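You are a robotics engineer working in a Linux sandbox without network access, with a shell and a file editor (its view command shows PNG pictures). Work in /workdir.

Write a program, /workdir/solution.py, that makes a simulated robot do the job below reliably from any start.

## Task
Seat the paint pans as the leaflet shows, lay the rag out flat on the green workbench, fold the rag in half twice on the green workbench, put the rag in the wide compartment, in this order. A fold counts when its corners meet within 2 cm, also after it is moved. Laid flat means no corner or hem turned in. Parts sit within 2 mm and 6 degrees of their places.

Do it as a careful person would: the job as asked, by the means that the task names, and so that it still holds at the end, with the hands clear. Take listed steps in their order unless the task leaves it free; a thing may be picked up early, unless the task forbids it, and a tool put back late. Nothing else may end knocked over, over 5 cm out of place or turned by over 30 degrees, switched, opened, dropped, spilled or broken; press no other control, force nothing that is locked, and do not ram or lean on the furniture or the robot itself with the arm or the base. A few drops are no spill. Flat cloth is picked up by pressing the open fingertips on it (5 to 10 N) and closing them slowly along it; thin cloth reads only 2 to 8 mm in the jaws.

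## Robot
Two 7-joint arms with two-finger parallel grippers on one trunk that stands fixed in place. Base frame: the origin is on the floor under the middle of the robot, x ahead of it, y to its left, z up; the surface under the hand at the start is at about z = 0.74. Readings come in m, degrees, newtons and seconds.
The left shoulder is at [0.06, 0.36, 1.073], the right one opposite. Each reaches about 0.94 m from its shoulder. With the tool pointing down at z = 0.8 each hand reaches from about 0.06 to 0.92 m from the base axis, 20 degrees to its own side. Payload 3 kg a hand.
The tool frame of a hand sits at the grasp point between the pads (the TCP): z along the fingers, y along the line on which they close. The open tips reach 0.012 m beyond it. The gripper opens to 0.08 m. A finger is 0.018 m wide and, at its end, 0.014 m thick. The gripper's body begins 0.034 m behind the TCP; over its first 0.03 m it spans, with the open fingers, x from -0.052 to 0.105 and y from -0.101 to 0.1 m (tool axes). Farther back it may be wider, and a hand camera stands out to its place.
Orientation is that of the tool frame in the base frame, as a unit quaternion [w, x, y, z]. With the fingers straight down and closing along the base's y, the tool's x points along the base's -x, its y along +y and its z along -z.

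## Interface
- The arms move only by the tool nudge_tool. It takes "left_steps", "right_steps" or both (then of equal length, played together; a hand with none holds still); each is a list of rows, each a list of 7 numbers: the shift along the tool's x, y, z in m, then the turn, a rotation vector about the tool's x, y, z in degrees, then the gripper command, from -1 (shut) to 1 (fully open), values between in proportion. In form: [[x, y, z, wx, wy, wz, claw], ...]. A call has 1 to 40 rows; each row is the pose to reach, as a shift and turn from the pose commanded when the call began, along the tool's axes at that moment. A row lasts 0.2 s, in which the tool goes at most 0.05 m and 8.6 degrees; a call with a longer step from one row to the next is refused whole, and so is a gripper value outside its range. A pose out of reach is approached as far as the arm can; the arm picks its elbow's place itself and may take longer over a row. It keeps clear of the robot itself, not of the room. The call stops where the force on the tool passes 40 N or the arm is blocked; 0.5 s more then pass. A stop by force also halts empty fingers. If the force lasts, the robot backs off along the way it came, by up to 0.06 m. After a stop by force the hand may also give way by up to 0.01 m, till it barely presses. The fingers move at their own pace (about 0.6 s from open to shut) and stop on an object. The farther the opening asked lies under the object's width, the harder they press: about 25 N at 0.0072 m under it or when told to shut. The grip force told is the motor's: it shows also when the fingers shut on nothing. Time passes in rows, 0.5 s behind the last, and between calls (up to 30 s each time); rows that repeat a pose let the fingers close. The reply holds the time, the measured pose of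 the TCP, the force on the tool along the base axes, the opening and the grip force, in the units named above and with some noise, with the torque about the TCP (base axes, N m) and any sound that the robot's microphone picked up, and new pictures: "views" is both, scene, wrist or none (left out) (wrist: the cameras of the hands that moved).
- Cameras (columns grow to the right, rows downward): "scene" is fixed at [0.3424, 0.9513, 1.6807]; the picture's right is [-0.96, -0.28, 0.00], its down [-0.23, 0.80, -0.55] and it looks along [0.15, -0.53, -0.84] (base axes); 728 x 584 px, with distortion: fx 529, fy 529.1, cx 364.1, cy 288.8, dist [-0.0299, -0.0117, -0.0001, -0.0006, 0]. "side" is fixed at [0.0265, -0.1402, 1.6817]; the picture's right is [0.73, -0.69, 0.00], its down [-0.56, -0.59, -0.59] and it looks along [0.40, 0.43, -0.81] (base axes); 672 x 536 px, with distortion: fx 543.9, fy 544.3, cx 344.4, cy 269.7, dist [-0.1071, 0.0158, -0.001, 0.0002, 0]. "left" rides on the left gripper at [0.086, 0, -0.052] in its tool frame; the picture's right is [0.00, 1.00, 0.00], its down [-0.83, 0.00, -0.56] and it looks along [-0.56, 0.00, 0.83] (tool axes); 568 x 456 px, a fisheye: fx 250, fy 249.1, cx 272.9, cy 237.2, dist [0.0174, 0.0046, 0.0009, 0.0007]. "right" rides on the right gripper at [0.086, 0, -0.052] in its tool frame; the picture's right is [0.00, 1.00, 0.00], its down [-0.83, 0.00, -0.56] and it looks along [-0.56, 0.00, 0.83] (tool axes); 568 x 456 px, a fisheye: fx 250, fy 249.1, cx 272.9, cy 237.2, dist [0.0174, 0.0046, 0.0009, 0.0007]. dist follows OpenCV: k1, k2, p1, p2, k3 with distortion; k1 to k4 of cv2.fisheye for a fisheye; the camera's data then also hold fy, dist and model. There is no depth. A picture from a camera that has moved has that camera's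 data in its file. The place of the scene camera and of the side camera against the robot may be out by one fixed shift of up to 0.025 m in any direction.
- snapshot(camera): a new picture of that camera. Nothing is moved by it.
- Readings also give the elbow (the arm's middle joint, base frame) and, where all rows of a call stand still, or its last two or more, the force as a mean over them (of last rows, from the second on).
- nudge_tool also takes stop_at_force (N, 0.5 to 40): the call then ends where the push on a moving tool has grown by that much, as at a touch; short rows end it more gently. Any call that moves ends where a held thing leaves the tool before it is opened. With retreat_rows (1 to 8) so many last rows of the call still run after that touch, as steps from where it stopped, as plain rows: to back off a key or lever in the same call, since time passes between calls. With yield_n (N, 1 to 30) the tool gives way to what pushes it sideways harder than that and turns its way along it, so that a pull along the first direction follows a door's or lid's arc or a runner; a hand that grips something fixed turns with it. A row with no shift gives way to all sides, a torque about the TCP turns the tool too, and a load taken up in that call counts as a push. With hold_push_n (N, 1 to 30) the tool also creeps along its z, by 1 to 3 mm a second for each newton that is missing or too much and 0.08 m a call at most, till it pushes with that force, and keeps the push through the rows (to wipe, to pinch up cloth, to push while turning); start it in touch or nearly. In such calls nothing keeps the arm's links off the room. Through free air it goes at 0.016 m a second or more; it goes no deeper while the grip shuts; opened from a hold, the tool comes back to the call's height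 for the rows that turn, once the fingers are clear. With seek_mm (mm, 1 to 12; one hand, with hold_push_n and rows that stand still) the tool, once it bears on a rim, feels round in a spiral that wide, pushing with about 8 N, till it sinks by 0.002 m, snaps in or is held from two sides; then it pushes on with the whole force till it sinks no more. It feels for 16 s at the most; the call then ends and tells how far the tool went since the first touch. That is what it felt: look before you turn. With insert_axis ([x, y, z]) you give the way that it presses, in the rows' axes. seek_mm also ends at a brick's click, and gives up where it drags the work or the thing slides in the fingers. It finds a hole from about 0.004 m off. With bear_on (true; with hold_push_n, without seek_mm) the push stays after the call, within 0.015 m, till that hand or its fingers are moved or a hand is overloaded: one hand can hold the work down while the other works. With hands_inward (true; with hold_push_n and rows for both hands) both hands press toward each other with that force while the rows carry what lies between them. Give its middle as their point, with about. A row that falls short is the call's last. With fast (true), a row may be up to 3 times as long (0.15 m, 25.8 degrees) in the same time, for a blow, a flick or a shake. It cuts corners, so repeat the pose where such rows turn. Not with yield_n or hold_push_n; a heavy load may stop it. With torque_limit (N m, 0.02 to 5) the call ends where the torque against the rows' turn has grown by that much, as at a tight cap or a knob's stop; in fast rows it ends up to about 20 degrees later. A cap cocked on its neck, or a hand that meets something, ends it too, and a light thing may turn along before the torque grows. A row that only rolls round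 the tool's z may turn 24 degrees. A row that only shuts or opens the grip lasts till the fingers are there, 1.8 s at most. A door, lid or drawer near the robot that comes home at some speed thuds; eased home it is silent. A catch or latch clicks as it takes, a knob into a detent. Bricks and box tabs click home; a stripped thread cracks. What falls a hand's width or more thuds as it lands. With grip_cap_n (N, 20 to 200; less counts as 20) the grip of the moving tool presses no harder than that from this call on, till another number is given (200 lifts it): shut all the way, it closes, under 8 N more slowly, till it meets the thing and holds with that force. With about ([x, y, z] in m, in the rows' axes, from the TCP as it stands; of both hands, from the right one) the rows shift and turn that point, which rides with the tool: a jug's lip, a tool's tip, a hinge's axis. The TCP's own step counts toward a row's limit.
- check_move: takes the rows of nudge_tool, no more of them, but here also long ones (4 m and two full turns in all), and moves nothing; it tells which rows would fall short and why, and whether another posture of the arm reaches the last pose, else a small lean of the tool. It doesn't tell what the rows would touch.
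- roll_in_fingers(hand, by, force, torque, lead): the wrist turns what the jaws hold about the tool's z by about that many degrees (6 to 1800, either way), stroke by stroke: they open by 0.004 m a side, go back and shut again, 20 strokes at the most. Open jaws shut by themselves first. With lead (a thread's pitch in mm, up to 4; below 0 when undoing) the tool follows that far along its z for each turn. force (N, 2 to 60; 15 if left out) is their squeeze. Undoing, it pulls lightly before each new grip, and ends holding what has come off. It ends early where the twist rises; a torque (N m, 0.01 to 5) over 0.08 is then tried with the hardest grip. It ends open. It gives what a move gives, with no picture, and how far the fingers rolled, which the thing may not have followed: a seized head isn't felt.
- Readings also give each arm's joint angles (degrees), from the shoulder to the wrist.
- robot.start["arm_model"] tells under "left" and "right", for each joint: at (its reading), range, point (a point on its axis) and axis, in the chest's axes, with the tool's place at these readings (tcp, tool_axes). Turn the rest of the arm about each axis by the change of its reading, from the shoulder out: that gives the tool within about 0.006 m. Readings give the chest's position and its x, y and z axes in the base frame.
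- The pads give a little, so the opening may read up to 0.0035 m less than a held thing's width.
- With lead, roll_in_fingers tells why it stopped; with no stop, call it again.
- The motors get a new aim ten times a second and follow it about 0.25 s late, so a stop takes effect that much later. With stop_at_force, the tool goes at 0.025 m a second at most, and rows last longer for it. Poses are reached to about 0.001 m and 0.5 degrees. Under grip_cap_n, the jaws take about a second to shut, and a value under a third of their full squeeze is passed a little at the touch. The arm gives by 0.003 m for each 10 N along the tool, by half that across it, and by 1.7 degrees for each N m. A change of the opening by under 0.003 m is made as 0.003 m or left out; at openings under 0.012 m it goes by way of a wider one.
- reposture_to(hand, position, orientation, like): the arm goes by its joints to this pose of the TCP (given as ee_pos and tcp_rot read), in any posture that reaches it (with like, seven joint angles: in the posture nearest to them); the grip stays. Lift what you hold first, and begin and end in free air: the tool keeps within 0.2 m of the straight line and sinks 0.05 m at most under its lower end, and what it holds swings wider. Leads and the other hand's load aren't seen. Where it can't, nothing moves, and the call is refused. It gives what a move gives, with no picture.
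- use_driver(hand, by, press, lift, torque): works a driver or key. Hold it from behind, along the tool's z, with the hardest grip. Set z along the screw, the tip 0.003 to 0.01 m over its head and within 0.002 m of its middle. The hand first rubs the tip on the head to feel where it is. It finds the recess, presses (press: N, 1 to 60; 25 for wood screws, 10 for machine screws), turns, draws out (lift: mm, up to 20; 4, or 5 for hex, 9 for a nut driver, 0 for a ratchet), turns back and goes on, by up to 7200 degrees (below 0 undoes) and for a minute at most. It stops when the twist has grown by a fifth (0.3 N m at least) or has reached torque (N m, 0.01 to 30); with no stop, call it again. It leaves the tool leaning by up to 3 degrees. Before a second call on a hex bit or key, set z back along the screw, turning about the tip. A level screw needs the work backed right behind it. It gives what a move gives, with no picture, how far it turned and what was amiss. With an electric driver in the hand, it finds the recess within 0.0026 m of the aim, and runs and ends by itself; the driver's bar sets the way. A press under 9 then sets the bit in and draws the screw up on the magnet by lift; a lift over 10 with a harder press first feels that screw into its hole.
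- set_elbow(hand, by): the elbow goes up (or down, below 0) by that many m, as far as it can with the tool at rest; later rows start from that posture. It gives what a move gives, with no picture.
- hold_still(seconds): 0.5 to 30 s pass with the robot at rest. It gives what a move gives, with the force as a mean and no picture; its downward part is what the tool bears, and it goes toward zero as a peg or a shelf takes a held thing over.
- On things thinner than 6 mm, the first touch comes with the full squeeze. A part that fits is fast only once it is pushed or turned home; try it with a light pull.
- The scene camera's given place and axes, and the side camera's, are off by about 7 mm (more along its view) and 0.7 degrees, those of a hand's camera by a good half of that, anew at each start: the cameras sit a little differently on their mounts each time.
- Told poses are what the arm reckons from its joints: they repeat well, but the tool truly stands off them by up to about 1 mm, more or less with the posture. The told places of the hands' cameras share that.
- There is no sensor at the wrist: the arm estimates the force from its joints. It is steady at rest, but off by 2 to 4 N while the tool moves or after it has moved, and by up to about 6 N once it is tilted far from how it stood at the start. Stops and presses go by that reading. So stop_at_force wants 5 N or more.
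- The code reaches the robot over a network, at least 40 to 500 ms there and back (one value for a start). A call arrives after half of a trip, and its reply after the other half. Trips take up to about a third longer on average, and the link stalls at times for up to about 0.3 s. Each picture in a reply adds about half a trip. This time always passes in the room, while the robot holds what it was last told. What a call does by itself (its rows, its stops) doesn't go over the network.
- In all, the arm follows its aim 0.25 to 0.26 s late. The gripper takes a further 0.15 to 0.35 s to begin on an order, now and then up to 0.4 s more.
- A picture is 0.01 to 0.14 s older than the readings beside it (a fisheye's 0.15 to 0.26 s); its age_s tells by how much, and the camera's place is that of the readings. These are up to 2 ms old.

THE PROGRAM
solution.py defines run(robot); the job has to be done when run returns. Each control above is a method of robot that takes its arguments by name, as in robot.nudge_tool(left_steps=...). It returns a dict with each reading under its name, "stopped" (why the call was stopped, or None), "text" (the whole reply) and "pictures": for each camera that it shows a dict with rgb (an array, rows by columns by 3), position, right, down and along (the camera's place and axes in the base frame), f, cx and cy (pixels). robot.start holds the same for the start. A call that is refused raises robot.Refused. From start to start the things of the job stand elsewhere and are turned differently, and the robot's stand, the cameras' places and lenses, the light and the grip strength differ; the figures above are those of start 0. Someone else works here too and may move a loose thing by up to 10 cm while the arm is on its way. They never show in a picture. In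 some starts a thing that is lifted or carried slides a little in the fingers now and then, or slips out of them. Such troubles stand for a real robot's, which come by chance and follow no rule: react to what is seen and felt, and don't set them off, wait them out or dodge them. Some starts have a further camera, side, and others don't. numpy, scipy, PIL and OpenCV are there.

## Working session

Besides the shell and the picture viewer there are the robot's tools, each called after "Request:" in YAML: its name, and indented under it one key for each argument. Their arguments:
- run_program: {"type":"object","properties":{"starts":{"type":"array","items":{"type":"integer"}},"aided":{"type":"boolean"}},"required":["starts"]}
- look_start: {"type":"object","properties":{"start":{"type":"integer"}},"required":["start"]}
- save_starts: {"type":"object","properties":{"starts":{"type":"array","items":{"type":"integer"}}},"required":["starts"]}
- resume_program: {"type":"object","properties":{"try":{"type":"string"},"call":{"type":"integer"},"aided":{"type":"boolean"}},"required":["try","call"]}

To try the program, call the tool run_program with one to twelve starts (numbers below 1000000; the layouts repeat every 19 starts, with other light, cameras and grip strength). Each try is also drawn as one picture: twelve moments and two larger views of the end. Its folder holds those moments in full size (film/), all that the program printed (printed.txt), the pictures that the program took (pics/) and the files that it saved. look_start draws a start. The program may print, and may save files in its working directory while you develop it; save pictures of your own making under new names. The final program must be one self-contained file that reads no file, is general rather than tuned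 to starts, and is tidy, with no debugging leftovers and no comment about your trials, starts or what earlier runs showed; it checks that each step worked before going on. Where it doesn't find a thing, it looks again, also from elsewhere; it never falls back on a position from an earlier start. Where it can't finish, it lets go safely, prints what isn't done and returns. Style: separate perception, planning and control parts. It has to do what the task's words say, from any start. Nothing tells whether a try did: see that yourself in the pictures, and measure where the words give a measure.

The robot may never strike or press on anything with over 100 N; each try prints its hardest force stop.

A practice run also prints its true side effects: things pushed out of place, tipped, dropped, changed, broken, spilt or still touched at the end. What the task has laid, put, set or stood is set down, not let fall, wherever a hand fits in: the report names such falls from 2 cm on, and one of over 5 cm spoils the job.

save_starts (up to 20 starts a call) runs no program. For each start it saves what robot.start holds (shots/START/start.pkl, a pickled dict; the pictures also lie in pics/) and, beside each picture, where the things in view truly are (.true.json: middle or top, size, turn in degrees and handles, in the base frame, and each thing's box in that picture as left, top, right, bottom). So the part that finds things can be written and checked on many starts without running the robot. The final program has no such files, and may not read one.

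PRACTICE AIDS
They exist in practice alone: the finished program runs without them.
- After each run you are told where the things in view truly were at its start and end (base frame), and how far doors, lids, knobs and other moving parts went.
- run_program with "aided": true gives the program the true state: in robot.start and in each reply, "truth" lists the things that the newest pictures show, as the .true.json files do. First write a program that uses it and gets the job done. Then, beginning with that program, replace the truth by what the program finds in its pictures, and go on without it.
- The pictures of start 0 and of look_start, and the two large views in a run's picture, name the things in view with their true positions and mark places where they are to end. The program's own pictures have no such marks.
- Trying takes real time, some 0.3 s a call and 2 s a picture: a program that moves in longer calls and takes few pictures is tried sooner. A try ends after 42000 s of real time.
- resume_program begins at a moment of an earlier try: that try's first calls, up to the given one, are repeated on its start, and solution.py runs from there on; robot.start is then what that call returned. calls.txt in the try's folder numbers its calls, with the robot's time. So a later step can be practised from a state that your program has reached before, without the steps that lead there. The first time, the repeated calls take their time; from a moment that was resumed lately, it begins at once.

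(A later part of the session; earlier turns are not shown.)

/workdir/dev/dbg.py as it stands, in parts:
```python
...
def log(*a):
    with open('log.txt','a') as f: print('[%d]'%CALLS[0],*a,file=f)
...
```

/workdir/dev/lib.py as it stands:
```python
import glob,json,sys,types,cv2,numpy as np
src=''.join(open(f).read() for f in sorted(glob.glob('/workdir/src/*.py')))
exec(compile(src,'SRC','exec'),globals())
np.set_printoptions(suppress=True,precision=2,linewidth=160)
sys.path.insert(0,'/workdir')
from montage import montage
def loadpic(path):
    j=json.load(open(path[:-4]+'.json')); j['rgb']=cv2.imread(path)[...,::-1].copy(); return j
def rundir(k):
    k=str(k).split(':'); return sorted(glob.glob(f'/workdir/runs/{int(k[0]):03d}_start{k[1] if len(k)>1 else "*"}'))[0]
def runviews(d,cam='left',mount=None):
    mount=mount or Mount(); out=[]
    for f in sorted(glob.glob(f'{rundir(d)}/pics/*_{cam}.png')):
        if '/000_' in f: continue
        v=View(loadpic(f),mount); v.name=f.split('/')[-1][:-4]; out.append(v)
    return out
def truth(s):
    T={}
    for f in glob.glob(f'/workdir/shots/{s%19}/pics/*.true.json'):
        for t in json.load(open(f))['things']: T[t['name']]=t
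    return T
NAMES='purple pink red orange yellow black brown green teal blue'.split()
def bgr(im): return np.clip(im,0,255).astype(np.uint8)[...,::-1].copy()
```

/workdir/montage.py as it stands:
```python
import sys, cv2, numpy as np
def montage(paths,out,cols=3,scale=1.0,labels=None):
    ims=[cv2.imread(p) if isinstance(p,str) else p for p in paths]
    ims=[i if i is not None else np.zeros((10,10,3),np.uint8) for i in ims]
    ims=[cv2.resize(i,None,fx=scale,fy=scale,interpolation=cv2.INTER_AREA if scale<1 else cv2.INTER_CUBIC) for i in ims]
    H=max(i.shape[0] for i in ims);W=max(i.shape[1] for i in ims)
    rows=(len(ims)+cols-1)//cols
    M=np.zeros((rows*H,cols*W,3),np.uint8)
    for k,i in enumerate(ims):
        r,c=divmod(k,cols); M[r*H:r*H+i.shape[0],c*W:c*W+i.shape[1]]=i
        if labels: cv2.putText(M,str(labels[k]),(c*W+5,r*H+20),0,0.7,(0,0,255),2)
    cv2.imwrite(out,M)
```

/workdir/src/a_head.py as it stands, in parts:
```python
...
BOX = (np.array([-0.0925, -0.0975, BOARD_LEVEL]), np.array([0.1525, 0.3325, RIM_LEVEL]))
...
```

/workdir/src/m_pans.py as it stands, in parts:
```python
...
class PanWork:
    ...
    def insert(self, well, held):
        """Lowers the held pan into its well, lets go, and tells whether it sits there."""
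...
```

```bash
cd /workdir; cut -c1-230 runs/023_start1/log.txt; echo; cut -c1-230 runs/023_start3/log.txt
```

```text
[11] tray [547.57 430.55 761.32] 0.18 [-4.04 -2.55  2.5   0.08  0.   -0.1 ]
[17] survey () [0, 1, 2, 3, 4, 5, 6, 7, 8, 9]
[19] pick purple [321 699 767] yaw -43 lean [-0.  0.] w46 direct True room 4.8 [-0.29  0.4   0.63] tilt 0 [-70  13  16 150 -12  17 -86] t 33.8
[25]   held [-0.22 -0.    3.28] -> [0.6  0.66 3.54] rot [-0.52  0.04 -0.23] w 0.0451 tray [-0.4  -0.16 -0.18]
[30]   lower True [[0.3, -0.7, 0.4], [-0.1, 0.5, -0.1], [-0.1, 0.4, -0.2], [-0.1, 0.5, 0.6]] [-1.1, 4.1, 1.7]
[34]   seated purple True [-0.04  0.22  0.3 ] tilt 2.8
[36] pick pink [320 387 769] yaw -0 lean [25.  1.] w28 direct False room 4.2 [ 0.89 -0.5   2.18] tilt 25 [-25   4  19 160  -4  40  -2] t 57.7
[42]   held [4.66 0.   8.46] -> SAME w 0.0273 tray None
[48] pick pink [561 640 773] yaw -1 lean [-0.  0.] w46 direct True room 4.8 [-0.94 -0.35  0.62] tilt 0 [-43  29  13 121 -11  31 -22] t 76.3
[54]   held [ 0.22 -0.    2.58] -> SAME w 0.0451 tray [-0.34 -0.22 -0.21]
[59]   lower True [[-0.2, 0.2, -0.6], [-0.4, 0.3, 0.5], [0.4, 0.2, -0.1], [0.2, 0.4, 0.1]] [-0.4, 3.5, 1.8]
[63]   seated pink True [0.98 1.37 0.2 ] tilt 3.1
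[65] pick red [407 466 766] yaw 0 lean [-0. -0.] w46 direct True room 4.5 [-0.68 -0.4   0.37] tilt 1 [-35   6  16 162  -9  12 -11] t 100.6
[71]   held [ 0.75 -0.    2.84] -> [0.94 0.6  2.69] rot [ 0.77 -0.1   0.03] w 0.0451 tray [-0.15 -0.41  0.03]
[75]   lower False [[-0.0, 0.8, 0.5], [0.1, -0.0, -0.2], [0.2, 0.4, 0.8]] [1.7, 4.1, 1.8]
[77]   held [0.94 0.6  2.69] -> SAME w 0.0451 tray [-0.07 -0.83 -0.23]
[80]   lower True [[0.0, 0.1, -0.2], [0.2, 0.9, 0.7]] [1.0, 4.2, 2.0]
[84]   seated red True [0.18 0.18 0.36] tilt 1.8
[86] pick orange [331 540 767] yaw 36 lean [8. 6.] w46 direct True room 4.1 [-0.23 -1.15  0.81] tilt 1 [-41   4   7 161   0  25   2] t 129.8
[92]   held [ 1.53 -0.    3.91] -> SAME w 0.0449 tray [ 0.06 -0.95  0.03]
[97]   lower True [[0.5, 0.3, -0.5], [-0.5, -0.2, 0.3], [0.3, 0.1, -0.2], [-0.2, 0.5, -0.2]] [1.5, 1.1, 0.1]
[101]   seated orange True [0.02 0.4  0.34] tilt 0.8
[103] pick yellow [407 629 767] yaw 1 lean [-0. -0.] w46 direct True room 4.9 [-0.92 -0.67  0.76] tilt 0 [-49  15  10 148  -8  18 -31] t 153.9
[109]   held [ 0.34 -0.    3.44] -> SAME w 0.0451 tray [ 0.14 -0.98 -0.1 ]
[112]   lower False [[-0.0, -0.3, -0.8], [-0.1, 0.8, 2.0]] [1.2, 4.4, 1.7]
[114]   held [ 0.34 -0.    3.44] -> SAME w 0.0451 tray [ 0.21 -1.07 -0.31]
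[119]   lower True [[-0.5, -0.3, -0.1], [0.8, 0.5, 0.5], [-0.3, -0.2, 0.4], [0.1, 0.4, -0.5]] [-1.7, 3.5, 1.5]
[123]   seated yellow True [0.91 0.36 0.19] tilt 4.5
[125] pick black [377 761 766] yaw -72 lean [-0.  0.] w46 direct True room 3.6 [0.42 0.56 0.42] tilt 1 [ -74   23   20  135  -18   25 -111] t 182.1
[131]   held [-0.77 -0.    3.49] -> SAME w 0.0451 tray [-0.18 -0.73  0.06]
[136]   lower True [[0.4, 0.6, 0.2], [-0.0, -0.5, 0.3], [-0.1, -0.1, -0.3], [-0.0, -0.0, 0.2]] [-0.9, 1.3, 1.7]
[140]   seated black True [0.69 0.44 0.25] tilt 2.4
[142] pick brown [344 630 767] yaw 0 lean [-0. -0.] w46 direct True room 4.8 [-0.56 -0.48  0.6 ] tilt 1 [-51   9   6 157  -4  14 -40] t 205.7
[148]   held [0.15 0.   3.3 ] -> SAME w 0.0451 tray [-0.25 -0.69 -0.16]
[151]   lower True [[0.0, 0.2, -0.7], [-0.4, -0.2, 0.8]] [0.0, 1.5, 0.8]
[155]   seated brown True [-0.29  0.24  0.12] tilt 2.2
[157] pick green [342 465 767] yaw -1 lean [10. -0.] w46 direct True room 2.2 [-0.35 -0.57  0.83] tilt 2 [-32   2  12 166 -10  23 -11] t 227.9
[163]   held [-2.19  0.    3.45] -> SAME w 0.0449 tray [ 0.08 -0.7   0.24]
[168]   lower False [[0.6, -0.4, -0.1], [-0.0, 0.5, 0.7], [-0.0, 0.1, -0.7], [-0.2, -0.2, 0.8]] [-1.3, 1.6, 0.8]
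[170]   held [-2.19  0.    3.45] -> SAME w 0.0449 tray [ 0.01 -1.01  0.06]
[175]   lower True [[0.0, -0.7, -0.2], [0.3, 0.8, -0.2], [-0.1, -0.5, 0.6], [-0.4, 0.4, -0.8]] [-0.5, 1.5, 0.7]
[179]   seated green True [0.31 0.78 0.09] tilt 1.8
[181] pick teal [407 548 767] yaw -3 lean [-0.  0.] w46 direct True room 4.8 [-0.84 -0.34  0.57] tilt 1 [-39   9   9 156  -6  14 -26] t 258.4
[187]   held [-0.28  0.    3.43] -> SAME w 0.0451 tray [ 0.08 -0.65  0.05]
[190]   lower True [[0.2, 0.2, -0.5], [0.3, 0.1, -0.4]] [-1.3, 1.0, 1.2]
[194]   seated teal True [ 0.7   0.59 -0.3 ] tilt 2.2
[196] pick blue [371 410 767] yaw 4 lean [10.  1.] w46 direct True room 3.9 [-0.14 -0.08  0.55] tilt 1 [-26   3  16 163  -3  24  -2] t 280.9
[202]   held [ 1.2  -0.    3.93] -> SAME w 0.0449 tray [ 0.19 -0.57  0.47]
[205]   lower True [[0.2, -0.2, -0.1], [0.3, -0.1, 0.3]] [-0.9, -0.4, 1.9]
[209]   seated blue True [ 0.46  0.73 -0.  ] tilt 1.7
[211]   seated purple False None
[213]   seated orange False [ 0.37 -0.39  2.06] tilt 7.6
[213]   seated black False None
[213]   seated blue False [ 3.09 -1.05  2.38] tilt 1.0
[213] done [0, 1, 2, 3, 4, 5, 6, 7, 8, 9] 303.6 real 291

[11] tray [497.54 430.54 759.77] -0.17 [-1.88  1.73 -3.52 -0.21 -0.33  0.22]
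[17] survey () [0, 1, 2, 3, 4, 5, 6, 7, 8, 9]
[19] pick purple [279 675 765] yaw 10 lean [-0. -0.] w46 direct True room 4.6 [ 0.26  0.06 -1.17] tilt 1 [-38   9 -15 158  11  14 -52] t 35.0
[25]   held [0.17 0.   3.07] -> SAME w 0.0451 tray [ 0.18 -0.33  0.04]
[30]    stopped: stopped in row 3 (left hand): the force on the tool changed by as much as was asked; the commanded pose now li
[30]   lower False [[-0.6, 0.2, 0.1], [0.9, -0.3, 0.0], [-0.6, 0.6, -0.1], [0.3, -0.0, 1.6]] [-0.7, 0.6, 1.5]
[32]   held [0.17 0.   3.07] -> SAME w 0.0451 tray [ 0.55 -0.43  0.05]
[37]   lower False [[0.5, -0.3, 0.4], [-0.1, 0.7, 0.1], [-0.0, -0.4, -0.1], [0.2, -0.3, 1.3]] [-1.6, -0.3, 1.1]
[39]   held [0.17 0.   3.07] -> SAME w 0.0451 tray [ 0.47 -0.47  0.01]
[42]   lower False [[0.2, -0.0, 0.2], [0.3, 0.1, 1.3]] [-1.0, 1.8, 1.4]
[46]   seated purple True [0.76 0.46 0.44] tilt 1.6
[48] pick pink [262 409 765] yaw 0 lean [25.  0.] w46 direct False room 4.4 [ 0.07  0.47 -0.11] tilt 21 [ -2   0  -9 170  -8  36  -2] t 74.3
[54]   held [ 2.57 -0.   10.59] -> SAME w 0.0451 tray None
[60] pick pink [514 638 771] yaw -89 lean [-0.  0.] w46 direct True room 5.0 [ 0.98  0.38 -0.59] tilt 0 [ -43   24   10  130   -9   27 -116] t 92.4
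[66]   held [-0.69 -0.    2.99] -> SAME w 0.0451 tray [ 0.01 -0.29 -0.04]
[71]    stopped: stopped in row 2 (left hand): the force on the tool changed by as much as was asked; the commanded pose now li
[71]   lower False [[0.1, 0.6, -0.4], [-0.4, -0.8, 0.6], [0.2, 0.4, -0.2], [0.3, 0.5, 1.7]] [-1.3, -0.7, -0.8]
[73]   held [-0.69 -0.    2.99] -> SAME w 0.0451 tray [ 0.02 -0.59 -0.07]
[78]   lower False [[0.7, 0.5, -0.1], [-0.6, -0.1, 0.4], [-0.0, 0.3, -0.2], [0.3, 0.6, 1.6]] [-3.2, -0.2, 1.4]
[80]   held [-0.69 -0.    2.99] -> SAME w 0.0451 tray [-0.08 -0.47 -0.26]
[85]    stopped: stopped in row 2 (left hand): the force on the tool changed by as much as was asked; the commanded pose now li
[85]   lower False [[-0.7, -0.1, 0.1], [0.3, 0.2, 0.1], [0.2, 0.3, -0.1], [-0.2, 0.5, 2.0]] [0.8, -0.3, -1.5]
[89]   seated pink True [0.85 0.58 0.39] tilt 2.8
[91] pick red [360 466 765] yaw -0 lean [10. -0.] w46 direct True room 3.0 [ 0.05 -0.   -1.02] tilt 1 [-12   4  -7 163  -7  23 -13] t 131.2
[97]   held [1.4  0.   3.83] -> SAME w 0.0451 tray [ 0.67 -0.88  0.21]
[102]   lower False [[-0.4, 0.4, 0.6], [0.2, 0.2, -0.4], [0.3, 0.2, 0.7], [0.1, -0.5, 1.3]] [-3.5, 0.1, 1.6]
[104]   held [1.4  0.   3.83] -> SAME w 0.0451 tray [ 0.98 -0.75 -0.24]
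[109]    stopped: stopped in row 2 (left hand): the force on the tool changed by as much as was asked; the commanded pose now li
[109]   lower False [[-0.2, 0.5, 0.3], [0.1, -0.4, 0.2], [-0.1, 0.6, -0.2], [0.1, -0.6, 1.6]] [-1.3, -0.2, -0.5]
[111]   held [1.4  0.   3.83] -> SAME w 0.0451 tray [ 0.97 -0.67  0.1 ]
[116]   lower False [[-0.0, -0.4, 0.0], [-0.2, -0.4, -0.2], [-0.7, 0.5, -0.3], [0.3, 0.1, 1.4]] [-3.5, 0.9, 3.4]
[120]   seated red True [0.47 0.74 0.2 ] tilt 0.5
[122] pick orange [263 533 765] yaw 44 lean [ 8. 27.] w28 direct False room 3.9 [-0.   -0.27  0.42] tilt 14 [-33   7 -14 158  20  43 -20] t 172.7
[128]   held [ 3.28 -0.    5.47] -> SAME w 0.0273 tray None
[130]    stopped: stopped in row 3 (left hand): the force on the tool changed by as much as was asked; the commanded pose now li
[134] pick orange [513 643 771] yaw -0 lean [-0.  0.] w46 direct True room 4.9 [ 0.7  -0.83 -0.81] tilt 1 [-25  23  -6 130   6  27 -36] t 193.7
[140]   held [0.24 0.   3.41] -> SAME w 0.0451 tray [ 1.89 -0.96 -0.28]
[144]   lower False [[0.2, -0.3, 0.3], [-0.0, -0.2, 0.1], [0.3, -0.2, 1.5]] [-2.0, 0.1, 4.7]
[146]   held [0.24 0.   3.41] -> SAME w 0.0451 tray [ 2.14 -0.84 -0.17]
[151]   lower False [[-0.2, -0.9, -0.4], [0.2, 0.3, 0.5], [0.5, 0.5, -0.0], [-0.4, -0.3, 1.6]] [-1.5, -1.1, 4.8]
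[153]   held [0.24 0.   3.41] -> SAME w 0.0451 tray [ 2.11 -0.95 -0.28]
[158]   lower False [[-0.7, 0.1, 0.6], [0.9, -0.0, -0.8], [-0.4, 0.4, 0.2], [0.1, -0.3, 1.3]] [-1.4, 0.2, 4.4]
[162]   seated orange True [0.5  0.77 0.14] tilt 2.2
[164] pick yellow [358 630 765] yaw 0 lean [-0. -0.] w46 direct True room 4.8 [ 0.25  0.   -0.97] tilt 2 [-31  11  -9 155   6  15 -45] t 232.4
[170]   held [ 0.47 -0.    2.98] -> SAME w 0.0451 tray [ 1.36 -1.04 -0.36]
[175]    stopped: stopped in row 2 (left hand): the force on the tool changed by as much as was asked; the commanded pose now li
[175]   lower False [[0.8, 0.4, 0.4], [-0.6, -0.3, -0.0], [0.4, 0.2, -0.2], [-0.4, -0.2, 1.9]] [-3.1, 1.2, -1.4]
[177]   held [ 0.47 -0.    2.98] -> SAME w 0.0451 tray [ 1.68 -1.34 -0.4 ]
[182]    stopped: stopped in row 2 (left hand): the force on the tool changed by as much as was asked; the commanded pose now li
[182]   lower False [[-0.5, 0.2, 0.6], [-0.0, -0.8, -0.3], [0.4, 0.6, 0.0], [-0.5, 0.5, 1.9]] [-1.3, 0.1, -0.3]
[184]   held [ 0.47 -0.    2.98] -> SAME w 0.0451 tray [ 1.72 -1.24 -0.35]
[189]   lower False [[0.1, 0.7, -0.0], [-0.6, -0.9, 0.1], [0.4, -0.3, 0.1], [-0.1, 0.1, 1.7]] [-2.5, -0.7, 5.1]
[193]   seated yellow True [-0.15  0.85  0.11] tilt 2.6
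[195] pick black [371 747 769] yaw -94 lean [0. 0.] w28 direct False room 3.0 [ 1.44  0.94 -0.46] tilt 0 [ -57   20    5  138   -5   23 -141] t 273.2
[201]   held [-0.08 -0.    6.56] -> [-0.06  0.66  6.7 ] rot [-0.37 -0.13  0.  ] w 0.027 tray [ 4.99 -1.32 -0.38]
[207] pick black [512 640 771] yaw -0 lean [-0.  0.] w46 direct True room 4.7 [-0.07 -0.15 -1.  ] tilt 1 [-23  24  -8 130   6  27 -36] t 290.9
[213]   held [0.09 0.   3.3 ] -> [1.08 0.33 3.68] rot [-0.68  0.6  -0.5 ] w 0.0451 tray [ 5.19 -1.07  0.34]
[218]   lower True [[0.8, 0.6, 0.8], [-0.1, 0.3, 0.5], [-0.0, -0.8, -0.6], [-0.1, 0.4, 0.7]] [-0.5, 3.4, 2.3]
[222]   seated black True [0.04 0.75 0.26] tilt 1.8
[224] pick brown [283 593 765] yaw -57 lean [-5.  8.] w46 direct True room 3.4 [ 0.56  0.7  -1.47] tilt 0 [ -24    4  -21  164   38   18 -139] t 315.1
[230]   held [-1.21 -0.    3.54] -> SAME w 0.0451 tray [ 5.21 -1.78  0.16]
[235]   lower False [[0.6, -0.4, 0.4], [0.3, 0.5, 0.2], [-0.7, 0.3, -0.1], [0.3, 0.1, 1.0]] [-1.2, 1.4, 1.0]
[237]   held [-1.21 -0.    3.54] -> SAME w 0.0451 tray [ 5.24 -1.59  0.08]
[241]   lower False [[-0.8, -0.0, 0.5], [-0.0, 0.2, -0.2], [0.1, -0.2, 1.0]] [-3.1, 2.8, 2.1]
[243]   held [-1.21 -0.    3.54] -> SAME w 0.0451 tray [ 5.11 -1.57  0.44]
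[248]    stopped: stopped in row 2 (left hand): the force on the tool changed by as much as was asked; the commanded pose now li
[248]   lower True [[0.3, 0.3, -0.5], [0.5, -0.3, 0.0], [-0.6, -0.8, -0.1], [0.1, 0.5, 0.7]] [-2.1, 0.2, 2.0]
[252]   seated brown False None
[254] pick brown [490 396 774] yaw -90 lean [-0.  0.] w46 direct True room 2.5 [ 0.85  0.72 -0.76] tilt 0 [  10   12  -13  150    9   18 -101] t 351.9
[260]   held [ 0.15 -0.    6.16] -> [-0.34  0.79  6.87] rot [ 0.07 -0.33 -0.32] w 0.0451 tray None
[263]    stopped: stopped in row 4 (left hand): the force on the tool changed by as much as was asked; the commanded pose now li
[263]   lower False [[-0.1, 0.1, -0.3], [-0.2, -0.4, 5.7]] [-2.3, 1.5, -0.6]
[265]   held [-0.34  0.79  6.87] -> [-0.61  0.64  6.81] rot [ 0.31 -0.14 -0.01] w 0.0451 tray None
[270]    stopped: stopped in row 3 (left hand): the force on the tool changed by as much as was asked; the commanded pose now li
[270]   lower False [[0.3, -0.4, -0.1], [-0.0, 0.6, -0.1], [-0.7, -0.6, 0.0], [0.6, -0.1, 5.5]] [-1.3, 1.4, -0.6]
[272]   held [-0.61  0.64  6.81] -> [-0.42  0.81  6.9 ] rot [ 0.22 -0.02 -0.08] w 0.0451 tray None
[275]    stopped: stopped in row 4 (left hand): the force on the tool changed by as much as was asked; the commanded pose now li
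[275]   lower False [[-0.2, -0.1, -0.1], [0.1, 0.2, 5.5]] [-0.9, 0.5, -0.6]
[279]   seated brown False None
[291] pick brown None [ 0.04  0.04 -0.64] tilt 10 [ 12  13 -15 145   6  30 -98] t 420.2
[291]   MISS brown 0.0521
[291] pick brown None [ 0.04  0.04 -0.64] tilt 10 [ 12  13 -15 145   6  30 -98] t 420.2
[291]   MISS brown 0.0521
[291] pick brown None [ 0.04  0.04 -0.64] tilt 10 [ 12  13 -15 145   6  30 -98] t 420.2
[291]   MISS brown 0.0521
[291] pick brown None [ 0.04  0.04 -0.64] tilt 10 [ 12  13 -15 145   6  30 -98] t 420.2
[291]   MISS brown 0.0521
[291] pick brown None [ 0.04  0.04 -0.64] tilt 10 [ 12  13 -15 145   6  30 -98] t 420.2
[291]   MISS brown 0.0521
[291] pick green None [ 195.01 -103.66    5.11] tilt 0 [ 12  13 -15 145   6  30 -98] t 420.2
[291]   MISS green 0.0521
[291] pick green None [ 195.01 -103.66    5.11] tilt 0 [ 12  13 -15 145   6  30 -98] t 420.2
[291]   MISS green 0.0521
[291] pick green None [ 195.01 -103.66    5.11] tilt 0 [ 12  13 -15 145   6  30 -98] t 420.2
[291]   MISS green 0.0521
[291] pick green None [ 195.01 -103.66    5.11] tilt 0 [ 12  13 -15 145   6  30 -98] t 420.2
[291]   MISS green 0.0521
[291] pick green None [ 195.01 -103.66    5.11] tilt 0 [ 12  13 -15 145   6  30 -98] t 420.2
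[291]   MISS green 0.0521
[291] pick green None [ 195.01 -103.66    5.11] tilt 0 [ 12  13 -15 145   6  30 -98] t 420.2
[291]   MISS green 0.0521
[291] pick green None [ 195.01 -103.66    5.11] tilt 0 [ 12  13 -15 145   6  30 -98] t 420.2
[291]   MISS green 0.0521
[293] pick teal [346 534 765] yaw 19 lean [-0. -0.] w46 direct True room 4.3 [ 0.19 -0.74 -1.43] tilt 1 [ 12   6 -38 166  20  10 -28] t 454.7
[299]   held [-0.49  0.    2.33] -> SAME w 0.0451 tray None
[304]    stopped: stopped in row 2 (left hand): the force on the tool changed by as much as was asked; the commanded pose now li
[304]   lower False [[0.6, 0.2, 0.1], [-0.2, -0.3, -0.0], [-0.3, -0.3, -0.1], [-0.4, 0.4, 3.4]] [-0.5, -0.5, -0.4]
[306]   held [-0.49  0.    2.33] -> SAME w 0.0451 tray None
[311]    stopped: stopped in row 2 (left hand): the force on the tool changed by as much as was asked; the commanded pose now li
[311]   lower False [[0.3, -0.4, 0.1], [0.5, -0.1, -0.5], [0.0, 0.7, 0.5], [-0.9, 0.3, 3.1]] [-0.5, -0.1, -0.4]
[313]   held [-0.49  0.    2.33] -> SAME w 0.0451 tray None
[316]    stopped: stopped in row 3 (left hand): the force on the tool changed by as much as was asked; the commanded pose now li
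[316]   lower False [[-0.1, 0.2, 0.4], [0.0, 0.8, 3.0]] [0.0, 0.6, -1.3]
[320]   seated teal False [0.53 1.44 5.64] tilt 2.0
< truncated lines 172-398 >
...3  0.19 -2.15] tilt 10 [  19   16  -27  141   10   34 -107] t 1169.0
[734]   MISS black 0.0521
[734] pick black None [-0.03  0.19 -2.15] tilt 10 [  19   16  -27  141   10   34 -107] t 1169.0
[734]   MISS black 0.0521
[736] pick brown None [ 0.51  0.66 -1.26] tilt 8 [  16   14  -24  148   17   19 -111] t 1192.9
[736]   MISS brown 0.0562
[738] pick red None [-98.57 -34.98  -0.93] tilt 9 [  17   13  -24  149   17   20 -111] t 1199.1
[738]   MISS red 0.0562
[740] pick brown None [ 0.37  0.72 -0.95] tilt 9 [  17   14  -24  149   16   20 -111] t 1202.7
[740]   MISS brown 0.0562
[742] pick red [490 436 775] yaw -89 lean [-0.  0.] w46 direct True room 3.4 [-95.36   4.87  -2.82] tilt 3 [  16   14  -24  149   17   19 -112] t 1208.9
[747]   MISS red 0.0559
[749] pick red [490 437 776] yaw -89 lean [-0.  0.] w46 direct True room 3.6 [-95.4    5.83  -1.94] tilt 1 [  16   13  -23  149   14   19 -110] t 1221.0
[754]   MISS red 0.0559
[756] pick red [490 438 774] yaw -90 lean [0. 0.] w46 direct True room 2.1 [-95.32   6.95  -0.98] tilt 1 [  16   14  -24  149   17   19 -111] t 1233.1
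[761]   MISS red 0.0564
[763] pick red None [-98.85 -35.29  -1.4 ] tilt 8 [  15   14  -22  148   17   20 -113] t 1245.2
[763]   MISS red 0.0564
[765] pick green [297 466 766] yaw -1 lean [10. -0.] w46 direct True room 3.9 [ 0.22 -0.41 -0.97] tilt 1 [ 20  -3 -47 172 -21  20  -6] t 1251.2
[771]   held [1.96 0.   4.09] -> SAME w 0.0451 tray None
[776]    stopped: stopped in row 2 (left hand): the force on the tool changed by as much as was asked; the commanded pose now li
[776]   lower False [[-0.9, -0.4, 0.5], [0.9, 0.3, 0.7], [0.7, -0.0, 1.6], [0.4, -0.1, 6.3]] [-3.3, -1.0, -1.6]
[778]   held [1.96 0.   4.09] -> SAME w 0.0451 tray None
[783]    stopped: stopped in row 3 (left hand): the force on the tool changed by as much as was asked; the commanded pose now li
[783]   lower False [[0.4, 0.1, 0.5], [-0.2, 0.9, 0.2], [-0.7, -0.3, 1.0], [-0.7, -0.5, 5.7]] [-2.3, -0.6, 0.4]
[785]   held [1.96 0.   4.09] -> SAME w 0.0451 tray None
[790]    stopped: stopped in row 2 (left hand): the force on the tool changed by as much as was asked; the commanded pose now li
[790]   lower False [[-0.6, -0.3, 0.1], [0.3, -0.1, -0.1], [0.2, 0.9, 0.7], [-0.2, 0.6, 5.8]] [-2.3, -1.5, 0.1]
[794]   seated green False [0.28 1.65 5.24] tilt 1.4
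[796] pick green [482 433 777] yaw -91 lean [0. 0.] w46 direct True room 5.0 [ 0.81  0.18 -1.02] tilt 0 [  14   12  -22  150   14   19 -110] t 1289.3
[802]   held [0.23 0.   2.52] -> SAME w 0.0451 tray None
[806]    stopped: stopped in row 3 (left hand): the force on the tool changed by as much as was asked; the commanded pose now li
[806]   lower False [[0.2, -0.5, 0.4], [-0.2, 0.1, 0.4], [-0.1, 0.2, 3.7]] [-2.0, 1.4, -0.1]
[808]   held [0.23 0.   2.52] -> SAME w 0.0451 tray None
[813]    stopped: stopped in row 2 (left hand): the force on the tool changed by as much as was asked; the commanded pose now li
[813]   lower False [[-0.3, -0.1, 0.7], [0.6, 0.7, -0.2], [-0.3, -1.0, 0.4], [-0.9, 0.4, 3.3]] [-2.6, 0.8, -2.0]
[815]   held [0.23 0.   2.52] -> SAME w 0.0451 tray None
[818]    stopped: stopped in row 3 (left hand): the force on the tool changed by as much as was asked; the commanded pose now li
[818]   lower False [[0.1, 0.3, 0.5], [0.0, -0.0, 3.3]] [-0.8, -2.1, -0.8]
[822]   seated green False None
[822] pick green None [ 0.69 -0.26 -0.37] tilt 10 [ 42  14 -43 151 -25  20 -68] t 1319.5
[822]   MISS green 0.0532
[822] pick green None [ 0.69 -0.26 -0.37] tilt 10 [ 42  14 -43 151 -25  20 -68] t 1319.5
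[822]   MISS green 0.0532
[822] pick green None [ 0.69 -0.26 -0.37] tilt 10 [ 42  14 -43 151 -25  20 -68] t 1319.5
[822]   MISS green 0.0532
[822] pick green None [ 0.69 -0.26 -0.37] tilt 10 [ 42  14 -43 151 -25  20 -68] t 1319.5
[822]   MISS green 0.0532
[822] pick green None [ 0.69 -0.26 -0.37] tilt 10 [ 42  14 -43 151 -25  20 -68] t 1319.5
[822]   MISS green 0.0532
[822] pick teal None [ 0.01 -0.99 -0.61] tilt 9 [ 42  14 -43 151 -25  20 -68] t 1319.5
[822]   MISS teal 0.0532
[822] pick teal None [ 0.01 -0.99 -0.61] tilt 9 [ 42  14 -43 151 -25  20 -68] t 1319.5
[822]   MISS teal 0.0532
[822] pick teal None [ 0.01 -0.99 -0.61] tilt 9 [ 42  14 -43 151 -25  20 -68] t 1319.5
[822]   MISS teal 0.0532
[822] pick teal None [ 0.01 -0.99 -0.61] tilt 9 [ 42  14 -43 151 -25  20 -68] t 1319.5
[822]   MISS teal 0.0532
[822] pick teal None [ 0.01 -0.99 -0.61] tilt 9 [ 42  14 -43 151 -25  20 -68] t 1319.5
[822]   MISS teal 0.0532
[822] pick teal None [ 0.01 -0.99 -0.61] tilt 9 [ 42  14 -43 151 -25  20 -68] t 1319.5
[822]   MISS teal 0.0532
[822] pick teal None [ 0.01 -0.99 -0.61] tilt 9 [ 42  14 -43 151 -25  20 -68] t 1319.5
[822]   MISS teal 0.0532
[822] pick blue None [ 0.   -0.72 -1.47] tilt 8 [ 42  14 -43 151 -25  20 -68] t 1319.5
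[822]   MISS blue 0.0532
[822] pick blue None [ 0.   -0.72 -1.47] tilt 8 [ 42  14 -43 151 -25  20 -68] t 1319.5
[822]   MISS blue 0.0532
[822] pick blue None [ 0.   -0.72 -1.47] tilt 8 [ 42  14 -43 151 -25  20 -68] t 1319.5
[822]   MISS blue 0.0532
[822] pick blue None [ 0.   -0.72 -1.47] tilt 8 [ 42  14 -43 151 -25  20 -68] t 1319.5
[822]   MISS blue 0.0532
[822] pick blue None [ 0.   -0.72 -1.47] tilt 8 [ 42  14 -43 151 -25  20 -68] t 1319.5
[822]   MISS blue 0.0532
[822] pick blue None [ 0.   -0.72 -1.47] tilt 8 [ 42  14 -43 151 -25  20 -68] t 1319.5
[822]   MISS blue 0.0532
[822] pick blue None [ 0.   -0.72 -1.47] tilt 8 [ 42  14 -43 151 -25  20 -68] t 1319.5
[822]   MISS blue 0.0532
[824]   seated purple False None
[824]   seated pink False [2.17 0.85 3.19] tilt 9.3
[824]   seated red False [2.28 0.11 2.59] tilt 8.9
[824]   seated orange False [ 3.13 -0.75  2.83] tilt 10.8
[824]   seated yellow False None
[824]   seated black False None
[824]   seated brown False None
[824]   seated green False None
[824]   seated teal False None
[824]   seated blue False None
[826]   seated purple False None
[826]   seated pink False None
[826]   seated red False None
[826]   seated orange False [ 4.05 -0.35  3.38] tilt 10.4
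[826]   seated yellow False None
[826]   seated black False None
[826]   seated brown False None
[826]   seated green False None
[826]   seated teal False None
[826]   seated blue False None
[826] pick purple None [-1.45  1.05 -0.5 ] tilt 10 [ 40  27 -38 131 -20  30 -68] t 1353.9
[826]   MISS purple 0.0799
[826] pick purple None [-1.45  1.05 -0.5 ] tilt 10 [ 40  27 -38 131 -20  30 -68] t 1353.9
[826]   MISS purple 0.0799
[826] pick purple None [-1.45  1.05 -0.5 ] tilt 10 [ 40  27 -38 131 -20  30 -68] t 1353.9
[826]   MISS purple 0.0799
[826] pick purple None [-1.45  1.05 -0.5 ] tilt 10 [ 40  27 -38 131 -20  30 -68] t 1353.9
[826]   MISS purple 0.0799
[826] pick purple None [-1.45  1.05 -0.5 ] tilt 10 [ 40  27 -38 131 -20  30 -68] t 1353.9
[826]   MISS purple 0.0799
[826] pick purple None [-1.45  1.05 -0.5 ] tilt 10 [ 40  27 -38 131 -20  30 -68] t 1353.9
[826]   MISS purple 0.0799
[826] pick purple None [-1.45  1.05 -0.5 ] tilt 10 [ 40  27 -38 131 -20  30 -68] t 1353.9
[826]   MISS purple 0.0799
[826] pick pink None [-1.2   0.57 -1.48] tilt 10 [ 40  27 -38 131 -20  30 -68] t 1353.9
[826]   MISS pink 0.0799
[826] pick pink None [-1.2   0.57 -1.48] tilt 10 [ 40  27 -38 131 -20  30 -68] t 1353.9
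[826]   MISS pink 0.0799
[826] pick pink None [-1.2   0.57 -1.48] tilt 10 [ 40  27 -38 131 -20  30 -68] t 1353.9
[826]   MISS pink 0.0799
[826] pick pink None [-1.2   0.57 -1.48] tilt 10 [ 40  27 -38 131 -20  30 -68] t 1353.9
[826]   MISS pink 0.0799
[826] pick pink None [-1.2   0.57 -1.48] tilt 10 [ 40  27 -38 131 -20  30 -68] t 1353.9
[826]   MISS pink 0.0799
[826] pick pink None [-1.2   0.57 -1.48] tilt 10 [ 40  27 -38 131 -20  30 -68] t 1353.9
[826]   MISS pink 0.0799
[826] pick pink None [-1.2   0.57 -1.48] tilt 10 [ 40  27 -38 131 -20  30 -68] t 1353.9
[826]   MISS pink 0.0799
[826] pick red None [-98.85 -35.29  -1.4 ] tilt 8 [ 40  27 -38 131 -20  30 -68] t 1353.9
[826]   MISS red 0.0799
[826] pick red None [-98.85 -35.29  -1.4 ] tilt 8 [ 40  27 -38 131 -20  30 -68] t 1353.9
[826]   MISS red 0.0799
[826] pick red None [-98.85 -35.29  -1.4 ] tilt 8 [ 40  27 -38 131 -20  30 -68] t 1353.9
[826]   MISS red 0.0799
[826] pick red None [-98.85 -35.29  -1.4 ] tilt 8 [ 40  27 -38 131 -20  30 -68] t 1353.9
[826]   MISS red 0.0799
[826] pick red None [-98.85 -35.29  -1.4 ] tilt 8 [ 40  27 -38 131 -20  30 -68] t 1353.9
[826]   MISS red 0.0799
[826] pick red None [-98.85 -35.29  -1.4 ] tilt 8 [ 40  27 -38 131 -20  30 -68] t 1353.9
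[826]   MISS red 0.0799
[826] pick red None [-98.85 -35.29  -1.4 ] tilt 8 [ 40  27 -38 131 -20  30 -68] t 1353.9
[826]   MISS red 0.0799
[826] pick orange None [-0.78  0.2  -0.5 ] tilt 10 [ 40  27 -38 131 -20  30 -68] t 1353.9
[826]   MISS orange 0.0799
[826] pick orange None [-0.78  0.2  -0.5 ] tilt 10 [ 40  27 -38 131 -20  30 -68] t 1353.9
[826]   MISS orange 0.0799
[826] pick orange None [-0.78  0.2  -0.5 ] tilt 10 [ 40  27 -38 131 -20  30 -68] t 1353.9
[826]   MISS orange 0.0799
[826] pick orange None [-0.78  0.2  -0.5 ] tilt 10 [ 40  27 -38 131 -20  30 -68] t 1353.9
[826]   MISS orange 0.0799
[826] pick orange None [-0.78  0.2  -0.5 ] tilt 10 [ 40  27 -38 131 -20  30 -68] t 1353.9
[826]   MISS orange 0.0799
[826] pick orange None [-0.78  0.2  -0.5 ] tilt 10 [ 40  27 -38 131 -20  30 -68] t 1353.9
[826]   MISS orange 0.0799
[826] pick orange None [-0.78  0.2  -0.5 ] tilt 10 [ 40  27 -38 131 -20  30 -68] t 1353.9
[826]   MISS orange 0.0799
[826] pick yellow None [-0.55 -1.06 -1.41] tilt 11 [ 40  27 -38 131 -20  30 -68] t 1353.9
[826]   MISS yellow 0.0799
[826] pick yellow None [-0.55 -1.06 -1.41] tilt 11 [ 40  27 -38 131 -20  30 -68] t 1353.9
[826]   MISS yellow 0.0799
[826] pick yellow None [-0.55 -1.06 -1.41] tilt 11 [ 40  27 -38 131 -20  30 -68] t 1353.9
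[826]   MISS yellow 0.0799
[826] pick yellow None [-0.55 -1.06 -1.41] tilt 11 [ 40  27 -38 131 -20  30 -68] t 1353.9
[826]   MISS yellow 0.0799
[826] pick yellow None [-0.55 -1.06 -1.41] tilt 11 [ 40  27 -38 131 -20  30 -68] t 1353.9
[826]   MISS yellow 0.0799
[826] pick yellow None [-0.55 -1.06 -1.41] tilt 11 [ 40  27 -38 131 -20  30 -68] t 1353.9
[826]   MISS yellow 0.0799
[826] pick yellow None [-0.55 -1.06 -1.41] tilt 11 [ 40  27 -38 131 -20  30 -68] t 1353.9
[826]   MISS yellow 0.0799
[826] pick black None [-0.16  0.51 -0.5 ] tilt 10 [ 40  27 -38 131 -20  30 -68] t 1353.9
[826]   MISS black 0.0799
[826] pick black None [-0.16  0.51 -0.5 ] tilt 10 [ 40  27 -38 131 -20  30 -68] t 1353.9
[826]   MISS black 0.0799
[826] pick black None [-0.16  0.51 -0.5 ] tilt 10 [ 40  27 -38 131 -20  30 -68] t 1353.9
[826]   MISS black 0.0799
[826] pick black None [-0.16  0.51 -0.5 ] tilt 10 [ 40  27 -38 131 -20  30 -68] t 1353.9
[826]   MISS black 0.0799
[826] pick black None [-0.16  0.51 -0.5 ] tilt 10 [ 40  27 -38 131 -20  30 -68] t 1353.9
[826]   MISS black 0.0799
[826] pick black None [-0.16  0.51 -0.5 ] tilt 10 [ 40  27 -38 131 -20  30 -68] t 1353.9
[826]   MISS black 0.0799
[826] pick black None [-0.16  0.51 -0.5 ] tilt 10 [ 40  27 -38 131 -20  30 -68] t 1353.9
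[826]   MISS black 0.0799
[826] pick brown None [-0.15  0.26 -0.73] tilt 9 [ 40  27 -38 131 -20  30 -68] t 1353.9
[826]   MISS brown 0.0799
[826] pick brown None [-0.15  0.26 -0.73] tilt 9 [ 40  27 -38 131 -20  30 -68] t 1353.9
[826]   MISS brown 0.0799
[826] pick brown None [-0.15  0.26 -0.73] tilt 9 [ 40  27 -38 131 -20  30 -68] t 1353.9
[826]   MISS brown 0.0799
[826] pick brown None [-0.15  0.26 -0.73] tilt 9 [ 40  27 -38 131 -20  30 -68] t 1353.9
[826]   MISS brown 0.0799
[826] pick brown None [-0.15  0.26 -0.73] tilt 9 [ 40  27 -38 131 -20  30 -68] t 1353.9
[826]   MISS brown 0.0799
[826] pick brown None [-0.15  0.26 -0.73] tilt 9 [ 40  27 -38 131 -20  30 -68] t 1353.9
[826]   MISS brown 0.0799
[826] pick brown None [-0.15  0.26 -0.73] tilt 9 [ 40  27 -38 131 -20  30 -68] t 1353.9
[826]   MISS brown 0.0799
[826] pick green None [ 0.69 -0.26 -0.37] tilt 10 [ 40  27 -38 131 -20  30 -68] t 1353.9
[826]   MISS green 0.0799
[826] pick green None [ 0.69 -0.26 -0.37] tilt 10 [ 40  27 -38 131 -20  30 -68] t 1353.9
[826]   MISS green 0.0799
[826] pick green None [ 0.69 -0.26 -0.37] tilt 10 [ 40  27 -38 131 -20  30 -68] t 1353.9
[826]   MISS green 0.0799
[826] pick green None [ 0.69 -0.26 -0.37] tilt 10 [ 40  27 -38 131 -20  30 -68] t 1353.9
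[826]   MISS green 0.0799
[826] pick green None [ 0.69 -0.26 -0.37] tilt 10 [ 40  27 -38 131 -20  30 -68] t 1353.9
[826]   MISS green 0.0799
[826] pick green None [ 0.69 -0.26 -0.37] tilt 10 [ 40  27 -38 131 -20  30 -68] t 1353.9
[826]   MISS green 0.0799
[826] pick green None [ 0.69 -0.26 -0.37] tilt 10 [ 40  27 -38 131 -20  30 -68] t 1353.9
[826]   MISS green 0.0799
[826] pick teal None [ 0.01 -0.99 -0.61] tilt 9 [ 40  27 -38 131 -20  30 -68] t 1353.9
[826]   MISS teal 0.0799
[826] pick teal None [ 0.01 -0.99 -0.61] tilt 9 [ 40  27 -38 131 -20  30 -68] t 1353.9
[826]   MISS teal 0.0799
[826] pick teal None [ 0.01 -0.99 -0.61] tilt 9 [ 40  27 -38 131 -20  30 -68] t 1353.9
[826]   MISS teal 0.0799
[826] pick teal None [ 0.01 -0.99 -0.61] tilt 9 [ 40  27 -38 131 -20  30 -68] t 1353.9
[826]   MISS teal 0.0799
[826] pick teal None [ 0.01 -0.99 -0.61] tilt 9 [ 40  27 -38 131 -20  30 -68] t 1353.9
[826]   MISS teal 0.0799
[826] pick teal None [ 0.01 -0.99 -0.61] tilt 9 [ 40  27 -38 131 -20  30 -68] t 1353.9
[826]   MISS teal 0.0799
[826] pick teal None [ 0.01 -0.99 -0.61] tilt 9 [ 40  27 -38 131 -20  30 -68] t 1353.9
[826]   MISS teal 0.0799
[826] pick blue None [ 0.   -0.72 -1.47] tilt 8 [ 40  27 -38 131 -20  30 -68] t 1353.9
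[826]   MISS blue 0.0799
[826] pick blue None [ 0.   -0.72 -1.47] tilt 8 [ 40  27 -38 131 -20  30 -68] t 1353.9
[826]   MISS blue 0.0799
[826] pick blue None [ 0.   -0.72 -1.47] tilt 8 [ 40  27 -38 131 -20  30 -68] t 1353.9
[826]   MISS blue 0.0799
[826] pick blue None [ 0.   -0.72 -1.47] tilt 8 [ 40  27 -38 131 -20  30 -68] t 1353.9
[826]   MISS blue 0.0799
[826] pick blue None [ 0.   -0.72 -1.47] tilt 8 [ 40  27 -38 131 -20  30 -68] t 1353.9
[826]   MISS blue 0.0799
[826] pick blue None [ 0.   -0.72 -1.47] tilt 8 [ 40  27 -38 131 -20  30 -68] t 1353.9
[826]   MISS blue 0.0799
[826] pick blue None [ 0.   -0.72 -1.47] tilt 8 [ 40  27 -38 131 -20  30 -68] t 1353.9
[826]   MISS blue 0.0799
[828]   seated purple False None
[828]   seated pink False [ 4.91 -0.32 -0.54] tilt 8.8
[828]   seated red False [2.25 0.27 2.58] tilt 8.8
[828]   seated orange False None
[828]   seated yellow False None
[828]   seated black False None
[828]   seated brown False None
[828]   seated green False None
[828]   seated teal False None
[828]   seated blue False None
[830]   seated purple False None
[830]   seated pink False None
[830]   seated red False None
[830]   seated orange False None
[830]   seated yellow False [ 3.32 -1.1   1.87] tilt 11.7
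[830]   seated black False None
[830]   seated brown False None
[830]   seated green False None
[830]   seated teal False None
[830]   seated blue False None
[830] done [] 1388.8 real 1913
```

```bash
cd /workdir
python - <<'E'
import sys; sys.path.insert(0,'dev')
from lib import *
ims=[]
for n in ('054','109','148'):
    im=cv2.imread(f'runs/023_start1/pics/{n}_left.png'); ims.append(cv2.resize(im[230:390,170:380],None,fx=2.4,fy=2.4,interpolation=cv2.INTER_CUBIC))
for n in ('063','123','209'):
    im=cv2.imread(f'runs/023_start1/pics/{n}_left.png'); ims.append(cv2.resize(im[160:320,170:380],None,fx=2.4,fy=2.4,interpolation=cv2.INTER_CUBIC))
montage(ims,'v/a.png',3,1)
E
```

```text
[ WARN:0@0.491] global loadsave.cpp:275 findDecoder imread_('runs/023_start1/pics/054_left.png'): can't open/read file: check file path/integrity
Traceback (most recent call last):
  File "<stdin>", line 5, in <module>
TypeError: 'NoneType' object is not subscriptable
```

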